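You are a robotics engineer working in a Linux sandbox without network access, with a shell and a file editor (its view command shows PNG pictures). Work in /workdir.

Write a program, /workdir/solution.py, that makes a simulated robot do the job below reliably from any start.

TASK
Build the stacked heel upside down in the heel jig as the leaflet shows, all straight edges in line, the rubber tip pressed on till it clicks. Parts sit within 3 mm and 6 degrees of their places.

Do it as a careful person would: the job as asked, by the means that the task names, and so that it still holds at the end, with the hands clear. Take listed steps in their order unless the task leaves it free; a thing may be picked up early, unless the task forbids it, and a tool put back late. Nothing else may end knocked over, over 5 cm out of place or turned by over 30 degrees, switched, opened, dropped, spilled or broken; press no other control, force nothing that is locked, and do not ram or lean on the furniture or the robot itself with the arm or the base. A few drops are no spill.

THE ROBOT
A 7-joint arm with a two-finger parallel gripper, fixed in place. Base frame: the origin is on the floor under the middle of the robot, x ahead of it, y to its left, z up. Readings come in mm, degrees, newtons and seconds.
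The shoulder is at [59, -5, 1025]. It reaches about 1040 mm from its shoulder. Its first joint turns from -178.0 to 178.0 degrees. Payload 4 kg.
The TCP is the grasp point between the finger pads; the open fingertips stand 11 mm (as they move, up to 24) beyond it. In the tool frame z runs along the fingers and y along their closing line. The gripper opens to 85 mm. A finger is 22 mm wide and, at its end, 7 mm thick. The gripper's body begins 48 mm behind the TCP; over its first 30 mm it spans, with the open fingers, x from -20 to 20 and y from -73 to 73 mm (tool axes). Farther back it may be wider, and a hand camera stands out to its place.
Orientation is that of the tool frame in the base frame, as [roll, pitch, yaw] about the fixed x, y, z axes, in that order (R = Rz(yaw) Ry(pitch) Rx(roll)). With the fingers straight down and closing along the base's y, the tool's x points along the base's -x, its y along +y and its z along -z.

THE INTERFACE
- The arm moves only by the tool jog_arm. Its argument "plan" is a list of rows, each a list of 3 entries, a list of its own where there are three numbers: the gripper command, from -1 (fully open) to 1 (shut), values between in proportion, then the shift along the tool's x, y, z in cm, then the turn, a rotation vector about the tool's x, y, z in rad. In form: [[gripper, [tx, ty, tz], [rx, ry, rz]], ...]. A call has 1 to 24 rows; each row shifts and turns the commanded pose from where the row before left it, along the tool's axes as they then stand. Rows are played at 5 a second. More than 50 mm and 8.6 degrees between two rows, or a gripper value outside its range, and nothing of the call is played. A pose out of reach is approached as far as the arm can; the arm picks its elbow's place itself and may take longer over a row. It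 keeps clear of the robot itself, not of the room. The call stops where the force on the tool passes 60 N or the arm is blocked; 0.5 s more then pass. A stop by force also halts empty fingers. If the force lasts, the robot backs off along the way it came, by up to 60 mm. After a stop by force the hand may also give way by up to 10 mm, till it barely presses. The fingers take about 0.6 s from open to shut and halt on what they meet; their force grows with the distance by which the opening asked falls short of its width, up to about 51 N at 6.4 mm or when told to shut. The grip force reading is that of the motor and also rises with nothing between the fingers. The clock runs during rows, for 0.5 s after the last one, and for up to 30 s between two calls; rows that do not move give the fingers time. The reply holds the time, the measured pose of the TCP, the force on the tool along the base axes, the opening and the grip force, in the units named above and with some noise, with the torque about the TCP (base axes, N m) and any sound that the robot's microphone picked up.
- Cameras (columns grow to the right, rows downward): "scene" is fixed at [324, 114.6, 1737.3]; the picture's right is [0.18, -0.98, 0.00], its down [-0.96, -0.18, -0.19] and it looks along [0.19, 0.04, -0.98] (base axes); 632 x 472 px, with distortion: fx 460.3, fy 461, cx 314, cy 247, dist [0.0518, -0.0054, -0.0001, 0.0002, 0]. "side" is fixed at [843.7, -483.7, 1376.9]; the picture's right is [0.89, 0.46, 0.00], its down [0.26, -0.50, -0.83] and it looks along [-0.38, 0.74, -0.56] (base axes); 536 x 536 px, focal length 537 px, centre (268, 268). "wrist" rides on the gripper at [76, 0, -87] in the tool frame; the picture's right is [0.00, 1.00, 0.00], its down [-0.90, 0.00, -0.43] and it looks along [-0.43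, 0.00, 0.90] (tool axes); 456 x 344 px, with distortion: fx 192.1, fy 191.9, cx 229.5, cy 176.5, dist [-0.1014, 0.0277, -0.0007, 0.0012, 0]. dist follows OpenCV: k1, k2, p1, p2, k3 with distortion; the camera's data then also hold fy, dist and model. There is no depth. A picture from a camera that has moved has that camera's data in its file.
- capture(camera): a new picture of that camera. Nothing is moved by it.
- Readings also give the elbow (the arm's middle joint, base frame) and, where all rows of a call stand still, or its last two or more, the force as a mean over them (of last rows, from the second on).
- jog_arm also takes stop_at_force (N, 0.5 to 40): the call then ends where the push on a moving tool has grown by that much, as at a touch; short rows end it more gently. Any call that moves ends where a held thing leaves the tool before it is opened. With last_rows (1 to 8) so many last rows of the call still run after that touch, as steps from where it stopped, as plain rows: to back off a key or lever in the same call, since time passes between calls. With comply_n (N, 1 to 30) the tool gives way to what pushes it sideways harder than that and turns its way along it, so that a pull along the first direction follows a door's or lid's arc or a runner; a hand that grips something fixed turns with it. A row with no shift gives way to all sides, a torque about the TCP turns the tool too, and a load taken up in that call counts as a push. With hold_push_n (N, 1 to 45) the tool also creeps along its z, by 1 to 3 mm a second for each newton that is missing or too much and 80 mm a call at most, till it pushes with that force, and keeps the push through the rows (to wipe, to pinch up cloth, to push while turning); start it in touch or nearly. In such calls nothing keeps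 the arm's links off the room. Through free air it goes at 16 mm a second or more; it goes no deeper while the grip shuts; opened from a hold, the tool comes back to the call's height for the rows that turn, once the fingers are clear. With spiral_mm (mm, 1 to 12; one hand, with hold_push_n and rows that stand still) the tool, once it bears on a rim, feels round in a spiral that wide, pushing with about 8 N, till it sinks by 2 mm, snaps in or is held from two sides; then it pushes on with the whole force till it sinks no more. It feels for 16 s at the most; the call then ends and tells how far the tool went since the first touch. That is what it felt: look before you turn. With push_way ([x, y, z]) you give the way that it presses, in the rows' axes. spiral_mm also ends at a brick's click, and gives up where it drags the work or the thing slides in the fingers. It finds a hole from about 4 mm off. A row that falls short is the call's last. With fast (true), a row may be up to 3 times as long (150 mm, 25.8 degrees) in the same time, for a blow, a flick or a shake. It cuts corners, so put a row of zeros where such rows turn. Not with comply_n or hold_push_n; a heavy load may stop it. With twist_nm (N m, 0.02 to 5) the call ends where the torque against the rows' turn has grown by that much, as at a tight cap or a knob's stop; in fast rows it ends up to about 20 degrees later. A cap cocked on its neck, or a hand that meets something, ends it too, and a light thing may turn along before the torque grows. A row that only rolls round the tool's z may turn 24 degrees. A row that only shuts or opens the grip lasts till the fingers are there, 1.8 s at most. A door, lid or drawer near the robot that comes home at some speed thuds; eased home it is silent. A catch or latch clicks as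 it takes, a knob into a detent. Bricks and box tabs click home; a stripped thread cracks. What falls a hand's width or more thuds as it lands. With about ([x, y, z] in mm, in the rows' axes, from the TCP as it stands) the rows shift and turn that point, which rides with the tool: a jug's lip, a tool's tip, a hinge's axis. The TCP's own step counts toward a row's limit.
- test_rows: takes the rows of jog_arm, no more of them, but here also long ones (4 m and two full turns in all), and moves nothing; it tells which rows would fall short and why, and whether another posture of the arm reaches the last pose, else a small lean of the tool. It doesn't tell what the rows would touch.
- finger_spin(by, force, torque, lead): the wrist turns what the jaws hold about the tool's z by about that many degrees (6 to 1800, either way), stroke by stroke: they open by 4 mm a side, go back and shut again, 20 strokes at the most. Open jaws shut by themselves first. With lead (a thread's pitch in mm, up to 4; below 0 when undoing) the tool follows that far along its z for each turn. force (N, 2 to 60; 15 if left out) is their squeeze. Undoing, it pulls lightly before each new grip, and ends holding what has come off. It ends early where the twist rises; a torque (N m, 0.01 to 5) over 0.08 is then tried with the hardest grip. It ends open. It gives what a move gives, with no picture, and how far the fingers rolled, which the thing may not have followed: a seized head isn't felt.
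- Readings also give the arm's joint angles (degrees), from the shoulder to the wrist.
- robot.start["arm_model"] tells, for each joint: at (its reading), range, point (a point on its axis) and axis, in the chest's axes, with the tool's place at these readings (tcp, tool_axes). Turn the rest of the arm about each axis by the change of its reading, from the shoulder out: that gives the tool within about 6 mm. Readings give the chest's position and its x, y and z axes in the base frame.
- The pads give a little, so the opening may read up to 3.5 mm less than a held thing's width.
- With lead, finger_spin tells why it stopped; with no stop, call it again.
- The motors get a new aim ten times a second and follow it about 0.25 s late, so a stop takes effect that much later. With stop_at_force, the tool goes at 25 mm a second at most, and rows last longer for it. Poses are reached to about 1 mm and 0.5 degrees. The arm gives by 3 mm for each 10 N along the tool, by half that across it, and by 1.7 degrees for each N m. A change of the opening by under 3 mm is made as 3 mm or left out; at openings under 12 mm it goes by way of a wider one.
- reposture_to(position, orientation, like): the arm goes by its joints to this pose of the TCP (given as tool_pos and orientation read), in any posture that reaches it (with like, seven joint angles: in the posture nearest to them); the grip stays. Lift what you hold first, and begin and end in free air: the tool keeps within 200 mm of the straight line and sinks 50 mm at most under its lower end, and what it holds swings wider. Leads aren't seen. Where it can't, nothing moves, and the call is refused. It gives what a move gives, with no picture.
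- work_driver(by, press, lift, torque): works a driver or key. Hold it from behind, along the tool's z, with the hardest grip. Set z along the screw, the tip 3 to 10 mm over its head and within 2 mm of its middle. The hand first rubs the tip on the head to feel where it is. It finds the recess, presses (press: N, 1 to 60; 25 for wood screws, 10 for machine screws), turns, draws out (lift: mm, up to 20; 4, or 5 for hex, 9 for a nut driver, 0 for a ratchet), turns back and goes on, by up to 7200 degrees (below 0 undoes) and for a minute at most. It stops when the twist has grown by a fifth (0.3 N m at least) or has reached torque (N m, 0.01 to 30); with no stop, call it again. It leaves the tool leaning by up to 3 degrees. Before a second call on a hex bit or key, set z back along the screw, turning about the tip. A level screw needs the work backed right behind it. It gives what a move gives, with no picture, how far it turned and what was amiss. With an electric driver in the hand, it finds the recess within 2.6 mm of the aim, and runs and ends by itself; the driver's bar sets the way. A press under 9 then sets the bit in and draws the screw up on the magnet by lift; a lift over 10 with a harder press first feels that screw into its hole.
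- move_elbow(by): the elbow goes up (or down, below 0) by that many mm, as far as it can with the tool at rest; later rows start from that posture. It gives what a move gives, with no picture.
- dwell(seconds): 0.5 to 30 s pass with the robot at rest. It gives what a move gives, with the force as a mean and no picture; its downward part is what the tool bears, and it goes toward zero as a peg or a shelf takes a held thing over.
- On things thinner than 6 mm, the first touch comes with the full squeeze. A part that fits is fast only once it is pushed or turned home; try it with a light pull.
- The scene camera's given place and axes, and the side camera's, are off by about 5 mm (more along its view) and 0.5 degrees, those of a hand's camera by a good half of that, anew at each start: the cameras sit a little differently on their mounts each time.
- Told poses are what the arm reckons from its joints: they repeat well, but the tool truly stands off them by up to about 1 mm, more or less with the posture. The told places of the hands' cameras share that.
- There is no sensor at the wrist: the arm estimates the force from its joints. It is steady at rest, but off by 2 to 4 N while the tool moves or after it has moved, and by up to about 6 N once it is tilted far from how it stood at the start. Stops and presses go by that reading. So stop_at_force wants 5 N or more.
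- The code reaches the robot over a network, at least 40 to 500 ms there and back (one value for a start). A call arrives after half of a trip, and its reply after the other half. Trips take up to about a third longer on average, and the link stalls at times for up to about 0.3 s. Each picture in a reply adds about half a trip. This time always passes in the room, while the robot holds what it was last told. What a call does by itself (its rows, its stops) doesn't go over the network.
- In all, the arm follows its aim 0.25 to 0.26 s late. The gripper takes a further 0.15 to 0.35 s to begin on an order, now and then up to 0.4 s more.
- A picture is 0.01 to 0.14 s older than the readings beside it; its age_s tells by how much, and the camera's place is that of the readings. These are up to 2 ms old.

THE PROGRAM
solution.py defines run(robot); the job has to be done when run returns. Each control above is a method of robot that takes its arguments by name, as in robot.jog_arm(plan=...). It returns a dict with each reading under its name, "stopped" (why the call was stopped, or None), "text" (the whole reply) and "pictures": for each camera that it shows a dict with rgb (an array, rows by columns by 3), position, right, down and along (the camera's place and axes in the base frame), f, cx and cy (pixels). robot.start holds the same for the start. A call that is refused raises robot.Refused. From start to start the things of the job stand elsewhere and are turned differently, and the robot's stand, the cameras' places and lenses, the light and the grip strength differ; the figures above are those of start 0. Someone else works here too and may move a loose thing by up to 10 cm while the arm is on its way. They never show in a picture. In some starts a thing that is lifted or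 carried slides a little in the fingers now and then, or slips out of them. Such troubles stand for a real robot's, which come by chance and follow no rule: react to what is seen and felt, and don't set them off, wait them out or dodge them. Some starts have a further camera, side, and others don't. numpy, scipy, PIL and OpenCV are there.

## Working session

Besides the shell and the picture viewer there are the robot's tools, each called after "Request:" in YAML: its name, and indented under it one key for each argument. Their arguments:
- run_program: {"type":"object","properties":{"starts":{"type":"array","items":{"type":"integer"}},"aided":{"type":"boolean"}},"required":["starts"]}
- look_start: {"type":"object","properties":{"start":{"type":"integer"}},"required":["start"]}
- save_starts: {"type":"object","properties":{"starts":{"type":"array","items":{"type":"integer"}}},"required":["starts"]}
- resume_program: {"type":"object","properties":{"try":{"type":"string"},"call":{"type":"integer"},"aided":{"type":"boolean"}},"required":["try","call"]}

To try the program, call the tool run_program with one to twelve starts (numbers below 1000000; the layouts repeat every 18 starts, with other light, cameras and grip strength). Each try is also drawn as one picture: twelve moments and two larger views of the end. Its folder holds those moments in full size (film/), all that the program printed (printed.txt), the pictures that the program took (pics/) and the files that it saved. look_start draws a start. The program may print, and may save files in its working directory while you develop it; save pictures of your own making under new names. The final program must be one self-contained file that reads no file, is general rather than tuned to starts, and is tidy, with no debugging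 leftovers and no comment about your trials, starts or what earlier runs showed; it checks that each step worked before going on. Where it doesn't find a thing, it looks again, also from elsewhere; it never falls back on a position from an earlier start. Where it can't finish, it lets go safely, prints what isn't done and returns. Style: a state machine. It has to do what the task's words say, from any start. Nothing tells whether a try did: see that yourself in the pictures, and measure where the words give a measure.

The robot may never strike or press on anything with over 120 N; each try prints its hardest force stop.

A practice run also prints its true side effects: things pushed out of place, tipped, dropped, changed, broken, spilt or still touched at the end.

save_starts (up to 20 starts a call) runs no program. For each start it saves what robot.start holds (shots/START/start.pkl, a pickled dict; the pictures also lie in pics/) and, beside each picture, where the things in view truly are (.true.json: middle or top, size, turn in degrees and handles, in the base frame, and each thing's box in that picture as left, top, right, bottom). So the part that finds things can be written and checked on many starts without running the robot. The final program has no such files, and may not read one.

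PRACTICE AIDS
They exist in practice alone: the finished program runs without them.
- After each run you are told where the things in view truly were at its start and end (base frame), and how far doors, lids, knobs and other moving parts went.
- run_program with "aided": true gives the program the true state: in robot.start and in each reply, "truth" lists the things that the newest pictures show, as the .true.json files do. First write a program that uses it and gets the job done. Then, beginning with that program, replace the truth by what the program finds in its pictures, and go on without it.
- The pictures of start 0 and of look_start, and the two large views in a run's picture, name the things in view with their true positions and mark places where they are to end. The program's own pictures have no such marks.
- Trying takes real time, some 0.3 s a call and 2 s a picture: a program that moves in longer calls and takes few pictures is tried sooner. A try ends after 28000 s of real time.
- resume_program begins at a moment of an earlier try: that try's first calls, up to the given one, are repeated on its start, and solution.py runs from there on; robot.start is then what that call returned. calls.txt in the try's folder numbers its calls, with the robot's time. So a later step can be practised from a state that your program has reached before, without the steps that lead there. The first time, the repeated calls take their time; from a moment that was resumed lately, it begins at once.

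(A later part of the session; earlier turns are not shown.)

```bash
cd /workdir && cat src/e_job.py src/z_dev.py; cat w/lib.py w/ed.py
```

```text
# ------------------------------------------------------------------ the job

CALIBRATION_VIEWS = (           # the tool's roll, its stand back from the jig, its height over it
    (0, 60, 150), (-70, 0, 95), (-140, 50, 95), (-35, 75, 85), (70, 0, 150), (140, 10, 95),
    (60, 70, 95))
ENTRY_ROUNDS = (                # offsets from the measured pins: their length and their ways
    (0.0, (0, 0)), (0.0, (0, 0)), (0.9, (270, 0, 90, 180)), (1.4, (315, 45, 135, 225)),
    (2.0, range(0, 360, 45)))
PIN_BIAS = 0.5                  # the lit flanks of the pins draw their fit toward the camera
PRESS_FORCES = (15, 25, 35, 45)
MOST_TROUBLES = 25


class State(Enum):
    SURVEY = auto()
    CALIBRATE = auto()
    LOCATE = auto()
    PICK = auto()
    SHIFT = auto()
    PLACE = auto()
    VERIFY = auto()
    PRESS = auto()
    RECOVER = auto()
    SEARCH = auto()
    DONE = auto()
    GIVE_UP = auto()


class Job:
    def __init__(self, robot):
        self.arm = Arm(robot)
        self.bench = None
        self.camera_places = []         # of the hand's camera, in the tool frame
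        self.mount = None               # the error of the hand's camera
        self.scene_shift = np.zeros(3)  # and that of the scene camera
        self.pins = None                # the pose of the seat in the jig
        self.grasp, self.direct = None, False
        self.held = None                # the pose of the held part in the tool frame,
        self.gripped = None             # and what it was when the fingers shut
        self.park_side = -1

    @property
    def to_build(self):
        return LEAFLET_ORDER[len(self.bench.built) if self.bench else 0:]

    @property
    def part(self):
        return self.to_build[0]

    # ---- looking and moving

    def look(self):
        """A view of the hand's camera. Its told place is steadier than the reading of the tool."""
        view = View(self.arm.picture("wrist"), self.mount)
        self.camera_places.append(inv(self.arm.pose) @ view.told)
        first, *_ = places = self.camera_places[:len(CALIBRATION_VIEWS)]
        camera = first @ twist(np.mean([untwist(inv(first) @ each) for each in places], 0))
        view.tool, view.opening = view.told @ inv(camera), self.arm.opening
        return view

    def body(self):
        """Points of the hand and of what it holds, in the tool frame."""
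        points = hand_points(max(self.arm.opening, self.arm.opening_asked))
        if self.held is None:
            return points
        return np.vstack([points, apply(self.held, part_points(self.part))])

    def travel(self, target):
        """Goes to the target: up, over whatever stands in the way, and down."""
        arm, points = self.arm, self.body()
        path = arm.arc_to(target)
        heights = self.bench.relief(self.part if self.held is not None else None)[0]
        cruise = max(pose[2, 3] + 12 - min(self.bench.headroom(heights, apply(pose, points)),
                                           apply(pose, points)[:, 2].min() - self.bench.level - 8)
                     for pose in path)
        path = [raised(pose, max(0, cruise - pose[2, 3])) for pose in path]
        if path[0][2, 3] > arm.aim[2, 3] + 2:
            arm.move(path[0])
        arm.follow(path)
        if path[-1][2, 3] > target[2, 3]:
            arm.move(target)

    def park(self):
        """Takes the arm to the side of what the scene camera looks at."""
        arm, view = self.arm, View(self.arm.robot.start["pictures"]["scene"])
        middle = view.eye + view.pose[:3, 2] * (BENCH_HEIGHT - view.eye[2]) / view.pose[2, 2]
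        middle = self.bench.jig[:3, 3] if self.bench else middle
        bearing = np.degrees(np.arctan2(*(middle - arm.shoulder)[1::-1])) + 80 * self.park_side
        roll = np.clip(arm.reading["joint angles"][6], -90, 90)
        target = tool_pose(arm.shoulder + 400 * heading(bearing), bearing + roll)
        if self.bench:
            self.travel(target)
        else:
            arm.follow(arm.arc_to(target))
        arm.raise_elbow()

    def update_loose(self, view):
        """Takes the poses of the part and its neighbours from a close view."""
        bench, centre = self.bench, self.bench.loose[self.part]
        white = bench_colour(view, Grid(centre[:3, 3], 150, 4), bench.level)
        for part, pose in list(bench.loose.items()):
            if gap(pose, centre) < 110:
                fit = track(view, PartShape(part), pose, 12, range(-8, 9, 4))
                if likeness(view, part, fit, white) > 0.08:
                    bench.loose[part] = fit.pose
                elif part is self.part:
                    del bench.loose[part]
        if self.part not in bench.loose:
            grid = Grid(centre[:3, 3], 170, 1.5)
            bench.loose.update(find_parts(view, self.to_build, grid, bench.off_jig(grid), bench.level))

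    def measure_held(self, view):
        """Follows the part if it has slid in the fingers."""
        fit = fit_held(view, self.part, self.gripped, self.held)
        print("held", untwist(inv(self.gripped) @ fit.pose), round(fit.support, 2))  # DEV
        if fit.support < 0.5:
            raise Trouble("the part no longer lies in the fingers as it was gripped")
        self.held = fit.pose
        view.cover(apply(view.tool @ fit.pose, part_points(self.part)))

    def on_top(self, view, count):
        """The fit of the last of the first `count` parts, if it lies in its place in the jig."""
        part, below = LEAFLET_ORDER[count - 1], stack_height(count - 1)
        shape, guess = PartShape(part, threaded=True), raised(self.pins, below)
        fit = track(view, shape, guess, 3, (-3, 0, 3))
        white = bench_colour(view, Grid(self.pins[:3, 3], 150, 4), self.bench.level)
        colour = top_colour(view, part, fit.pose) - white
        nearest = min(LEAFLET_ORDER[max(0, count - 2):count], key=lambda each: colour_distance(each, colour))
        print("top", untwist(inv(guess) @ fit.pose)[[0, 1, 5]], round(fit.support, 2), colour, round(colour_distance(part, colour), 1), nearest.name)  # DEV
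        in_place = gap(fit.pose, self.bench.jig) < 4 and abs(wrap(yaw_of(fit.pose) - yaw_of(guess))) < 6
        return fit if fit.support > 0.5 and in_place and nearest is part else None

    def measure_stack(self, view, count):
        """Follows the pins, which may have shifted in the jig. Tells whether the stack is right."""
        top = self.on_top(view, count)
        if top is not None and count < len(LEAFLET_ORDER):
            bias = PIN_BIAS * heading(yaw_of(view.tool))
            shape, prior = PinShape(stack_height(count)), shifted(self.pins, bias)
            starts = [shifted(prior, (x, y, 0)) for x in (-0.8, 0, 0.8) for y in (-0.8, 0, 0.8)]
            starts.append(raised(top.pose, -stack_height(count - 1)))
            fit = max((refine([view], shape, start, (2, 2, 0, 0, 0, 1), prior, (1.5, 1.2, 1.0))
                       for start in starts), key=lambda each: each.support)
            trust = np.interp(fit.support, (0.4, 0.85), (0.2, 0.9))
            self.pins = shifted(between(prior, fit.pose, trust), -bias)
            print("pins", untwist(inv(self.bench.jig) @ fit.pose)[[0, 1, 5]], round(fit.support, 2), untwist(inv(self.bench.jig) @ self.pins)[[0, 1, 5]])  # DEV
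        return top is not None

    def stand_back(self, pose):
        """The pose from which the hand's camera looks down on what is under `pose`."""
        way = heading(yaw_of(pose))
        backs = [shifted(pose, -back * way) for back in np.linspace(STAND_BACK, 0, 7)]
        return next((each for each in backs if self.arm.reaches(each)), pose)

    def view_jig(self):
        """A view down on the jig, with an empty hand that stays clear of the stack."""
        arm = self.arm
        over = self.pins[:3, 3] + [0, 0, PIN_TOP + 22 + finger_reach(arm.opening)]
        poses = [tool_pose(over, yaw) for yaw in (yaw_of(arm.aim), arm.wrist(self.pins)[1])]
        self.travel(self.stand_back(poses[0] if arm.reaches(poses[0]) else poses[1]))
        return self.look()

    def over_jig(self):
        """The tool's pose with the held part clear over the pins."""
        return raised(self.pins, PIN_TOP + 14) @ inv(self.held)

    def held_height(self):
        return (self.arm.pose @ self.held)[2, 3] - self.pins[2, 3]

    def line_up(self, goal):
        """Brings the held part to the goal, as the hand's camera sees it."""
        self.arm.move(goal @ inv(self.held))
        for _ in range(3):
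            view = self.look()
            self.measure_held(view)
            seen = view.tool @ self.held
            off = np.abs(untwist(inv(goal) @ seen)).max()
            print("line", untwist(inv(goal) @ seen))  # DEV
            if off > 0.2:
                self.arm.move(between(seen, goal, 0.75) @ inv(seen) @ self.arm.aim)
            if off < 1.2:
                return

    def try_entry(self, offset):
        """Lowers the held part gently, and tells by its height whether it has gone in."""
        arm, part = self.arm, self.part
        rim = PLATE_TOP - POCKET_FLOOR if part is SEAT else PIN_TOP
        self.line_up(self.pins @ make_pose(offset + [0, 0, rim + 3.5]))
        touched = arm.feel_down(7.5, pace=1.0, force=5.0)
        if part is TIP:
            arm.push(10)
        arm.rest()
        print("entry", offset[:2], touched, untwist(inv(self.pins) @ arm.pose @ self.held), arm.reading["contact_force"])  # DEV
        return self.held_height() < rim - (1.4 if part is TIP else 2.2)

    def send_home(self):
        """Lowers a part that has gone in. Tells whether it can be left there."""
        home = stack_height(len(self.bench.built))
        for force in (9, 12, 15):
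            if self.part is TIP or self.held_height() < home + 1.3:
                return True
            self.arm.feel_down(self.held_height() - home + 3, force=force)
            print("down", untwist(inv(self.pins) @ self.arm.pose @ self.held), "home", home, self.arm.reading["contact_force"])  # DEV
        return self.held_height() < (home + 1.8 if self.part is SEAT else PIN_TOP - 6)

    def rise(self):
        """Goes straight up until the hand and its load are clear of what is under them."""
        arm, bench = self.arm, self.bench
        points = apply(arm.pose, self.body())
        over_jig = np.linalg.norm(points[:, :2] - bench.jig[:2, 3], axis=1).min() < 60
        clear = bench.level + (POCKET_FLOOR + PIN_TOP + 22 if over_jig else 40)
        if points[:, 2].min() < clear - 3:
            arm.move(raised(arm.aim, clear - points[:, 2].min()))

    def let_go(self):
        self.held = None
        self.arm.open_to(self.grasp.opening)
        self.arm.rest()

    # ---- states

    def survey(self):
        """Finds the jig, the parts and the obstacles in the scene camera's picture."""
        self.park()
        view = View(self.arm.picture("scene"))
        view.pose = shifted(view.told, self.scene_shift)
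        if self.bench is None:
            jig = find_jig(view, Grid(view.eye, 850, 3), BENCH_HEIGHT)
            if jig is None:
                self.park_side *= -1
                raise Trouble("the jig is not in sight")
            self.bench = Bench(BENCH_HEIGHT, jig)
        self.bench.survey(view, self.to_build)
        if self.mount is None:
            return State.CALIBRATE
        return State.LOCATE if self.part in self.bench.loose else State.SEARCH

    def calibrate(self):
        """Views the jig from several sides and feels for its floor, to true up both cameras."""
        arm, bench, shape = self.arm, self.bench, JigShape()
        jig, views, poses = bench.jig, [], []
        bearing = arm.wrist(jig)[1]
        arm.open_to(FULL_OPENING)
        for roll, back, height in CALIBRATION_VIEWS:
            over = tool_pose(jig[:3, 3] + [0, 0, PLATE_TOP + height], bearing + roll)
            target = shifted(over, -back * heading(bearing + roll))
            self.travel(target if arm.reaches(target) else over)
            view = self.look()
            fit = track(view, shape, jig, 10 if views else 25, (-3, 0, 3), (20, 20, 10, 0, 0, 20))
            print("jig", fit.pose[:3, 3].round(1), round(yaw_of(fit.pose), 2), round(fit.support, 2))  # DEV
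            if fit.support > 0.55:
                jig = fit.pose
                views.append(view)
                poses.append(jig)
        if len(views) < 4:
            raise Trouble("the hand's camera does not make out the jig")
        arm.open_to(0.0)
        over = apply(jig, SEAT.middle + [0, 0, POCKET_FLOOR + 22 + finger_reach(0)])
        self.travel(tool_pose(over, yaw_of(arm.aim)))
        if not arm.feel_down(34):
            raise Trouble("the fingers did not feel the jig's floor")
        arm.rest()
        level = arm.fingertips - POCKET_FLOOR
        arm.move(raised(arm.aim, 40))
        self.mount, jig = fit_mount(views, poses, level)
        print("mount", untwist(self.mount).round(2), jig[:3, 3].round(2), round(yaw_of(jig), 2))  # DEV
        self.scene_shift = jig[:3, 3] - bench.jig[:3, 3]
        bench.shift(self.scene_shift)
        bench.jig, self.pins = jig, raised(jig, POCKET_FLOOR)
        return State.LOCATE

    def locate(self):
        """Hovers over the next part until a close look bears out the planned grasp."""
        bench, part, hovering = self.bench, self.part, None
        for _ in range(5):
            if part not in bench.loose:
                raise Trouble(f"the {part.name} is not where it was seen")
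            pose = bench.loose[part]
            self.grasp, self.direct = plan_grasp(part, pose, bench, self.arm, self.grasp)
            if self.grasp is None:
                raise Trouble(f"there is no room to grip the {part.name}")
            hover = self.grasp.hover(pose)
            if hovering is not None and np.abs(untwist(inv(hovering) @ hover)).max() < 15:
                return State.PICK
            self.arm.open_to(self.grasp.opening)
            self.travel(hover)
            self.update_loose(self.look())
            hovering = hover
        raise Trouble(f"the {part.name} does not stay put")

    def pick(self):
        """Feels for the bench on both sides of the part, looks once more and grips."""
        arm, bench, part, grasp = self.arm, self.bench, self.part, self.grasp
        pose = bench.loose[part]
        arm.open_to(grasp.opening)
        arm.move(grasp.hover(pose))
        print("grasp", grasp.turn, grasp.lean, grasp.play, self.direct)  # DEV
        touched = arm.feel_down(arm.fingertips - bench.level + 4)
        arm.rest()
        ground = arm.fingertips
        print("ground", touched, round(ground - bench.level, 2))  # DEV
        if abs(ground - bench.level) > 3:
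            arm.move(grasp.hover(pose))
            raise Trouble(f"the fingers did not come down beside the {part.name}")
        pose = raised(pose, ground - pose[2, 3] if touched else 0)
        arm.move(grasp.tool(pose))
        fit = track(self.look(), PartShape(part), pose, 4, range(-8, 9, 4))
        if fit.support < 0.55:
            arm.move(raised(arm.aim, HOVER))
            raise Trouble(f"the {part.name} is no longer between the fingers")
        pose = fit.pose
        print("pre", untwist(inv(arm.pose) @ grasp.tool(pose)).round(2))  # DEV
        if np.abs(untwist(inv(arm.pose) @ grasp.tool(pose))).max() > 1.5:
            arm.move(grasp.tool(pose))
        if not arm.shut_on(grasp.width):
            arm.open_to(grasp.opening)
            arm.move(raised(arm.aim, HOVER))
            raise Trouble(f"the fingers closed to {arm.opening:.0f} mm, not on the {part.name}")
        view = self.look()
        fit = track(view, PartShape(part), pose, 4, range(-8, 9, 4))
        print("shut", arm.opening, round(grasp.width, 1), untwist(inv(pose) @ fit.pose).round(2), round(fit.support, 2))  # DEV
        self.held = self.gripped = inv(view.tool) @ (fit.pose if fit.support > 0.7 else pose)
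        arm.move(raised(arm.aim, 25))
        return State.PLACE if self.direct else State.SHIFT

    def shift(self):
        """Sets the held part down where it can be gripped from straight above."""
        arm, bench, part = self.arm, self.bench, self.part
        spot = free_spot(part, arm.pose @ self.held, self.held, bench, arm)
        if spot is None:
            raise Trouble(f"there is no room to set down the {part.name}")
        self.travel(raised(spot, 22) @ inv(self.held))
        arm.feel_down(30)
        self.let_go()
        bench.loose[part] = spot
        arm.move(raised(arm.aim, HOVER))
        self.grasp = None
        return State.LOCATE

    def place(self):
        """Lowers the seat into the pocket, or a lift or the tip on to the pins."""
        arm, bench, part = self.arm, self.bench, self.part
        bench.loose.pop(part, None)
        self.travel(self.stand_back(self.over_jig()))
        for length, ways in ENTRY_ROUNDS:
            view = self.look()
            self.measure_held(view)
            if part is SEAT:
                fit = refine([view], JigShape(), bench.jig, (1, 1, 0, 0, 0, 1))
                print("jig", untwist(inv(bench.jig) @ fit.pose).round(2), round(fit.support, 2))  # DEV
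                self.pins = raised(fit.pose, POCKET_FLOOR)
            elif not self.measure_stack(view, len(bench.built)):
                raise Trouble("the stack is not as it was left")
            arm.move(self.over_jig())
            for way in ways:
                if self.try_entry(length * heading(way)) and self.send_home():
                    self.let_go()
                    self.rise()
                    return State.VERIFY
                arm.move(raised(arm.aim, self.over_jig()[2, 3] - arm.aim[2, 3]))
            arm.move(self.stand_back(self.over_jig()))
        raise Trouble(f"the {part.name} does not go in")

    def verify(self):
        """Looks whether the part just placed lies on the stack as it should."""
        part = self.part
        if not self.measure_stack(self.view_jig(), len(self.bench.built) + 1):
            raise Trouble(f"the {part.name} is not on the stack")
        if part is TIP:
            return State.PRESS
        self.bench.built.append(part)
        print(f"The {part.name} is in place.")
        return State.LOCATE

    def press(self):
        """Presses the tip on with the shut fingers, harder and harder until it clicks."""
        arm, top = self.arm, raised(self.pins, stack_height(len(LEAFLET_ORDER)))
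        arm.open_to(0.0)
        self.travel(tool_pose(top[:3, 3] + [0, 0, 16 + finger_reach(0)], yaw_of(arm.aim)))
        if not arm.feel_down(20):
            raise Trouble("the fingers did not meet the rubber tip")
        for force in PRESS_FORCES:
            arm.push(force)
            print("press", force, round(arm.fingertips - top[2, 3], 2), arm.reading["contact_force"], arm.clicked)  # DEV
            if arm.clicked:
                break
        proud = arm.fingertips - top[2, 3]
        self.rise()
        if proud > (1.5 if arm.clicked else 0.7):
            raise Trouble(f"the rubber tip stands {proud:.1f} mm proud")
        if self.on_top(self.view_jig(), len(LEAFLET_ORDER)) is None:
            raise Trouble("the rubber tip is not on the stack")
        self.bench.built.append(TIP)
        print("The rubber tip is pressed on." if arm.clicked else "The rubber tip is down, without a click.")
        return State.DONE

    def recover(self):
        """Gets the hand empty and clear of the work, for a fresh look at everything."""
        if self.arm.held_width is None:
            self.held = None
        if self.bench is not None:
            self.rise()
        if self.held is not None:
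            return State.SHIFT
        self.arm.open_to(FULL_OPENING)
        return State.SURVEY

    def search(self):
        """Looks for the next part with the hand's camera: in the jig, then around it."""
        count = len(self.bench.built) + 1
        if self.on_top(self.view_jig(), count) is not None:
            return State.VERIFY
        self.park_side *= -1
        raise Trouble(f"the {self.part.name} is not in sight")

    def finish(self):
        """Sets down what is still held, takes the hand clear and tells how far the job has got."""
        for step in (self.recover, self.shift, self.park) if self.bench else ():
            try:
                if step != self.shift or self.held is not None:
                    step()
            except (Trouble, self.arm.robot.Refused) as trouble:
                print(f"While clearing away: {trouble}.")
        if self.to_build:
            print("Not done:", ", ".join(part.name for part in self.to_build))
        else:
            print("The heel is built.")


def run(robot):
    job, state, troubles = Job(robot), State.SURVEY, 0
    while state not in (State.DONE, State.GIVE_UP):
        try:
            state = getattr(job, state.name.lower())()
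        except (Trouble, robot.Refused) as trouble:
            print(f"{state.name}: {trouble}.")
            troubles += 1
            state = State.RECOVER if troubles < MOST_TROUBLES else State.GIVE_UP
    job.finish()


import pickle
np.set_printoptions(suppress=True, precision=2)
_run, _LOG, _print = run, [], print
_ARM = []; _PURE = []
MOST_TROUBLES = 6
_DEV = open("dev.txt", "w")
def print(*a):
    head = f"[{_ARM[0].reading['time']:.0f} p{len(_LOG)-1}]" if _ARM else ""
    _print(head, *a, file=_DEV, flush=True)
    if len(a) == 1 and "in place" not in a[0] or a[0] == "Not done:": _print(head, *a)
_init = Arm.__init__
def _new_init(self, robot):
    _init(self, robot); _ARM.append(self); _PURE.append(self.aim); jog = robot.jog_arm
    def spy(plan, **k):
        for _, t, r in plan: _PURE[0] = _PURE[0] @ twist(np.r_[np.array(t) * 10, np.degrees(r)])
        return jog(plan=plan, **k)
    robot.jog_arm = spy
Arm.__init__ = _new_init
_take = Arm.take
def _new_take(self, reply):
    extra = {k: str(v)[:90] for k, v in reply.items() if k not in ('tool_pos','orientation','contact_force','moment','opening','grasp_force','time','stopped','text','truth','pictures','joint angles','elbow','mean force',"joints allow a turn about the tool's z of",'chest position','chest axes') and 'changed by as much' not in str(v)}
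    if extra: print("   !", extra, reply['tool_pos'], reply['opening'], reply['joint angles'])
    _take(self, reply)
Arm.take = _new_take
_JOB = []
_jinit = Job.__init__
def _new_jinit(self, robot):
    _jinit(self, robot); _JOB.append(self)
Job.__init__ = _new_jinit
def _picture(self, camera):
    self.rest()
    r = self.robot.capture(camera=camera)
    if self.reading['time'] > 1100: raise SystemExit("too long")
    import inspect
    j = _JOB[0]
    _LOG.append(dict(pic=r["pictures"][camera], camera=camera, state={k: v for k, v in self.reading.items() if k != 'pictures'}, truth=r.get("truth"),
        tag=[f.function for f in inspect.stack()[1:5] if f.function not in ('look', 'run', 'view_jig')][0], mount=j.mount, aim=self.aim, pure=_PURE[0], held=j.held, pins=j.pins,
        built=len(j.bench.built) if j.bench else 0, level=j.bench and j.bench.level, jig=j.bench and j.bench.jig,
        loose=j.bench and {p.width: q for p, q in j.bench.loose.items()}))
    return r["pictures"][camera]
Arm.picture = _picture
_N = [0]
_recover = Job.recover
def _new_recover(self):
    robot, self.arm.robot = self.arm.robot, None
    reading, self.arm.reading = self.arm.reading, None
    _N[0] += 1
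    if _N[0] < 4 and self.bench and self.to_build:
        d = dict(self.__dict__, arm=dict(self.arm.__dict__), grasp=None, time=reading['time'], bench=dict(self.bench.__dict__, grid=self.bench.grid.corner + 480, built=len(self.bench.built), loose={p.width: q for p, q in self.bench.loose.items()}))
        pickle.dump(d, open(f"job{_N[0]}.pkl", "wb"))
    self.arm.robot, self.arm.reading = robot, reading
    return _recover(self)
Job.recover = _new_recover
def run(robot):
    try:
        _run(robot)
    finally:
        pickle.dump(_LOG, open("log.pkl", "wb")); _DEV.close()
import sys,glob,pickle,time
exec(''.join(open(f).read() for f in sorted(glob.glob('/workdir/src/[a-y]_*.py'))))
np.set_printoptions(suppress=True,precision=2,linewidth=150)
cv2.setNumThreads(1)
PW={p.width:p for p in LEAFLET_ORDER}
def load(run): return pickle.load(open((glob.glob(f'/workdir/runs/{run}/log.pkl') or glob.glob(f'/workdir/runs/{run}*/log.pkl'))[0],'rb'))
def view(e):
    s=e['state']
    if e['camera']!='wrist': return View(e['pic'])
    return View(e['pic'],e['mount'],make_pose(s['tool_pos'],s['orientation']),s['opening'])
def draw(v,items=(),zoom=3,box=None,text=''):
    im=cv2.resize(np.clip(v.image,0,255).astype(np.uint8)[...,::-1],None,fx=zoom,fy=zoom,interpolation=cv2.INTER_CUBIC)
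    for shape,pose in items:
        pts,edges,n,w,found=match_edges(v,shape,pose,1.5)
        if not len(pts): continue
        px=v.project(apply(pose,pts)); ok=found&(abs(((px-edges)*n).sum(1))<.8)
        for q,o in zip((px+.5)*zoom-.5,ok): cv2.circle(im,tuple(np.round(q).astype(int)),1,(0,255,0) if o else (0,0,255),-1)
    if box: im=im[box[1]*zoom:box[3]*zoom,box[0]*zoom:box[2]*zoom].copy()
    cv2.putText(im,text,(5,18),0,.55,(0,255,255),1); return im
def sheet(ims,cols,f='/workdir/w/a.png'):
    ims=list(ims)
    while len(ims)%cols: ims.append(ims[0]*0)
    cv2.imwrite(f,np.vstack([np.hstack(ims[i:i+cols]) for i in range(0,len(ims),cols)]))
def tr(e,w): return [(t['centre'],t['yaw'],t['tilt']) for t in e['truth'] or [] if 'heel' in t['name'] and t['size'][0]==w]
def views(L):
    W=[e for e in L if e['camera']=='wrist']
    ps=[inv(make_pose(e['state']['tool_pos'],e['state']['orientation']))@View(e['pic']).told for e in W]
    cam=ps[0]@twist(np.mean([untwist(inv(ps[0])@p) for p in ps],0))
    def f(i):
        v=view(L[i])
        if L[i]['camera']=='wrist': v.tool=v.told@inv(cam)
        return v
    return f
def truth(e,w):
    t=[t for t in e['truth'] or [] if 'heel' in t['name'] and t['size'][0]==w]
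    return t[0] if t else None
def sub(f,*pairs):
    f='/workdir/src/'+f; s=open(f).read()
    for a,b in zip(pairs[::2],pairs[1::2]):
        assert s.count(a)==1,(f,a,s.count(a)); s=s.replace(a,b)
    open(f,'w').write(s)
def cut(f,a,b,new):
    f='/workdir/src/'+f; s=open(f).read(); assert s.count(a)==1,(a,s.count(a)); i=s.index(a); j=s.index(b,i+1) if b else len(s)
    open(f,'w').write(s[:i]+new+s[j:])
```

View /workdir/start0/pics/000_scene.png

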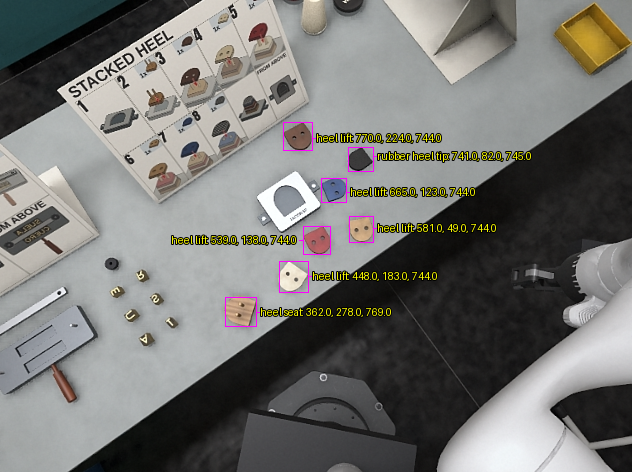

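```bash
cd /workdir && ls runs | tail -30; cat runs/016_start10/dev.txt | cut -c1-260 | tail -40; ls runs/016_start10; ls w
```

```text
002_start0
003_start0
004_start0
005_start0
006_start0
009_start14
010_start5
011_start14
012_start14
013_start15
014_start15
015_start0
015_start1
015_start14
015_start7
016_start10
016_start2
016_start3
016_start4
016_start6
016_start7
016_start8
016_start9
017_start2
[17 p1] jig [547.5 360.8 738.3] -45.05 0.97
[21 p2] jig [544.7 358.9 737.3] -45.01 0.91
[25 p3] jig [542.2 359.7 738.4] -45.16 0.97
[30 p4] jig [545.8 359.2 738.9] -45.18 0.95
[35 p5] jig [545.4 362.9 737.2] -45.46 0.89
[38 p6] jig [542.9 362.8 737.2] -45.16 0.91
[42 p7] jig [546.3 362.9 738.3] -45.17 0.93
[49 p7] mount [-1.94  0.26 -0.93 -0.55  0.1  -0.18] [544.43 360.94 739.64] -44.98
[56 p8] grasp 0 0 12 True
[63 p8] ground True 0.17
[65 p9] pre [-0.26  0.6   0.06 -0.2  -0.2   0.6 ]
[69 p10] shut 60.1 60.0 [-0.05 -0.09  0.    0.    0.    0.14] 0.74
[78 p11] held [-0.25  0.08 -0.01  0.   -0.34  0.63] 0.78
[78 p11] jig [ 0.03  0.    0.    0.    0.   -0.06] 0.8
[82 p12] held [ 5.49 10.19  0.12  0.   -0.73  1.35] 0.45
[82 p12] PLACE: the part no longer lies in the fingers as it was gripped.
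[82 p12]    ! {'stopped in row 2': 'the held thing left the tool; the commanded pose is now the measured one'} [548.8, 364.3, 852.2] 9.7 [38.4, 50.4, 4.0, 64.3, -3.4, 65.5, -79.5]
[83 p12] RECOVER: the part slipped out of the fingers.
[103 p14] top [ 0.56  3.2  -1.7 ] 0.43 [ 0.29 -0.35 -0.4 ] 1.0 heel seat
[103 p14] SEARCH: the heel seat is not in sight.
[110 p14] SURVEY: it found no way there; nothing moved.
[110 p14] SURVEY: it found no way there; nothing moved.
[111 p14] SURVEY: it found no way there; nothing moved.
[112 p14] While clearing away: it found no way there; nothing moved.
[112 p14] Not done: heel seat, brown lift, cream lift, red lift, tan lift, blue lift, rubber tip
calls.txt
dev.txt
film
film.png
job1.pkl
job2.pkl
job3.pkl
log.pkl
pics
printed.txt
solution.py
a.png
a.py
b.png
ba.py
col0.pkl
col29.pkl
cols.pkl
ed.py
exlib.py
exp1.py
geo.py
l.png
lib.py
m.py
m0.png
m1.png
m2.png
m2.py
o1
o2
q0.pkl
s.png
sol_013.py
t1.py
t2.py
t3.py
t4.py
t5.py
t6.py
x.py
```

```bash
cd /workdir && grep -ho "'heard': '[^']*'\|'heard': \"[^\"]*\"" runs/01[567]*/dev.txt | sort | uniq -c; grep -h "press\|entry" runs/017*/dev.txt | cut -c1-200 | tail -20; cat runs/016_start10/calls.txt | tail -32 | cut -c1-120
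```

```text
      9 'heard': 'snap'
      1 'heard': 'thud'
36 61.9 s jog_arm
37 63.0 s dwell
38 63.8 s jog_arm
39 64.9 s dwell
40 64.9 s capture
41 66.8 s jog_arm
42 67.9 s dwell
43 68.9 s dwell
44 69.0 s capture
45 69.8 s jog_arm
46 70.6 s jog_arm
47 75.9 s jog_arm
48 76.7 s jog_arm
49 77.7 s dwell
50 77.8 s capture
51 78.8 s jog_arm
52 80.5 s jog_arm
53 81.5 s dwell
54 81.6 s capture
55 82.7 s jog_arm
56 83.4 s jog_arm
57 85.0 s jog_arm
58 90.1 s jog_arm
59 91.1 s dwell
60 91.2 s capture
61 101.8 s jog_arm
62 102.8 s dwell
63 102.9 s capture
64 109.6 s jog_arm
65 110.4 s jog_arm
66 111.2 s jog_arm
67 112.1 s jog_armgrep: runs/017*/dev.txt: No such file or directory
```

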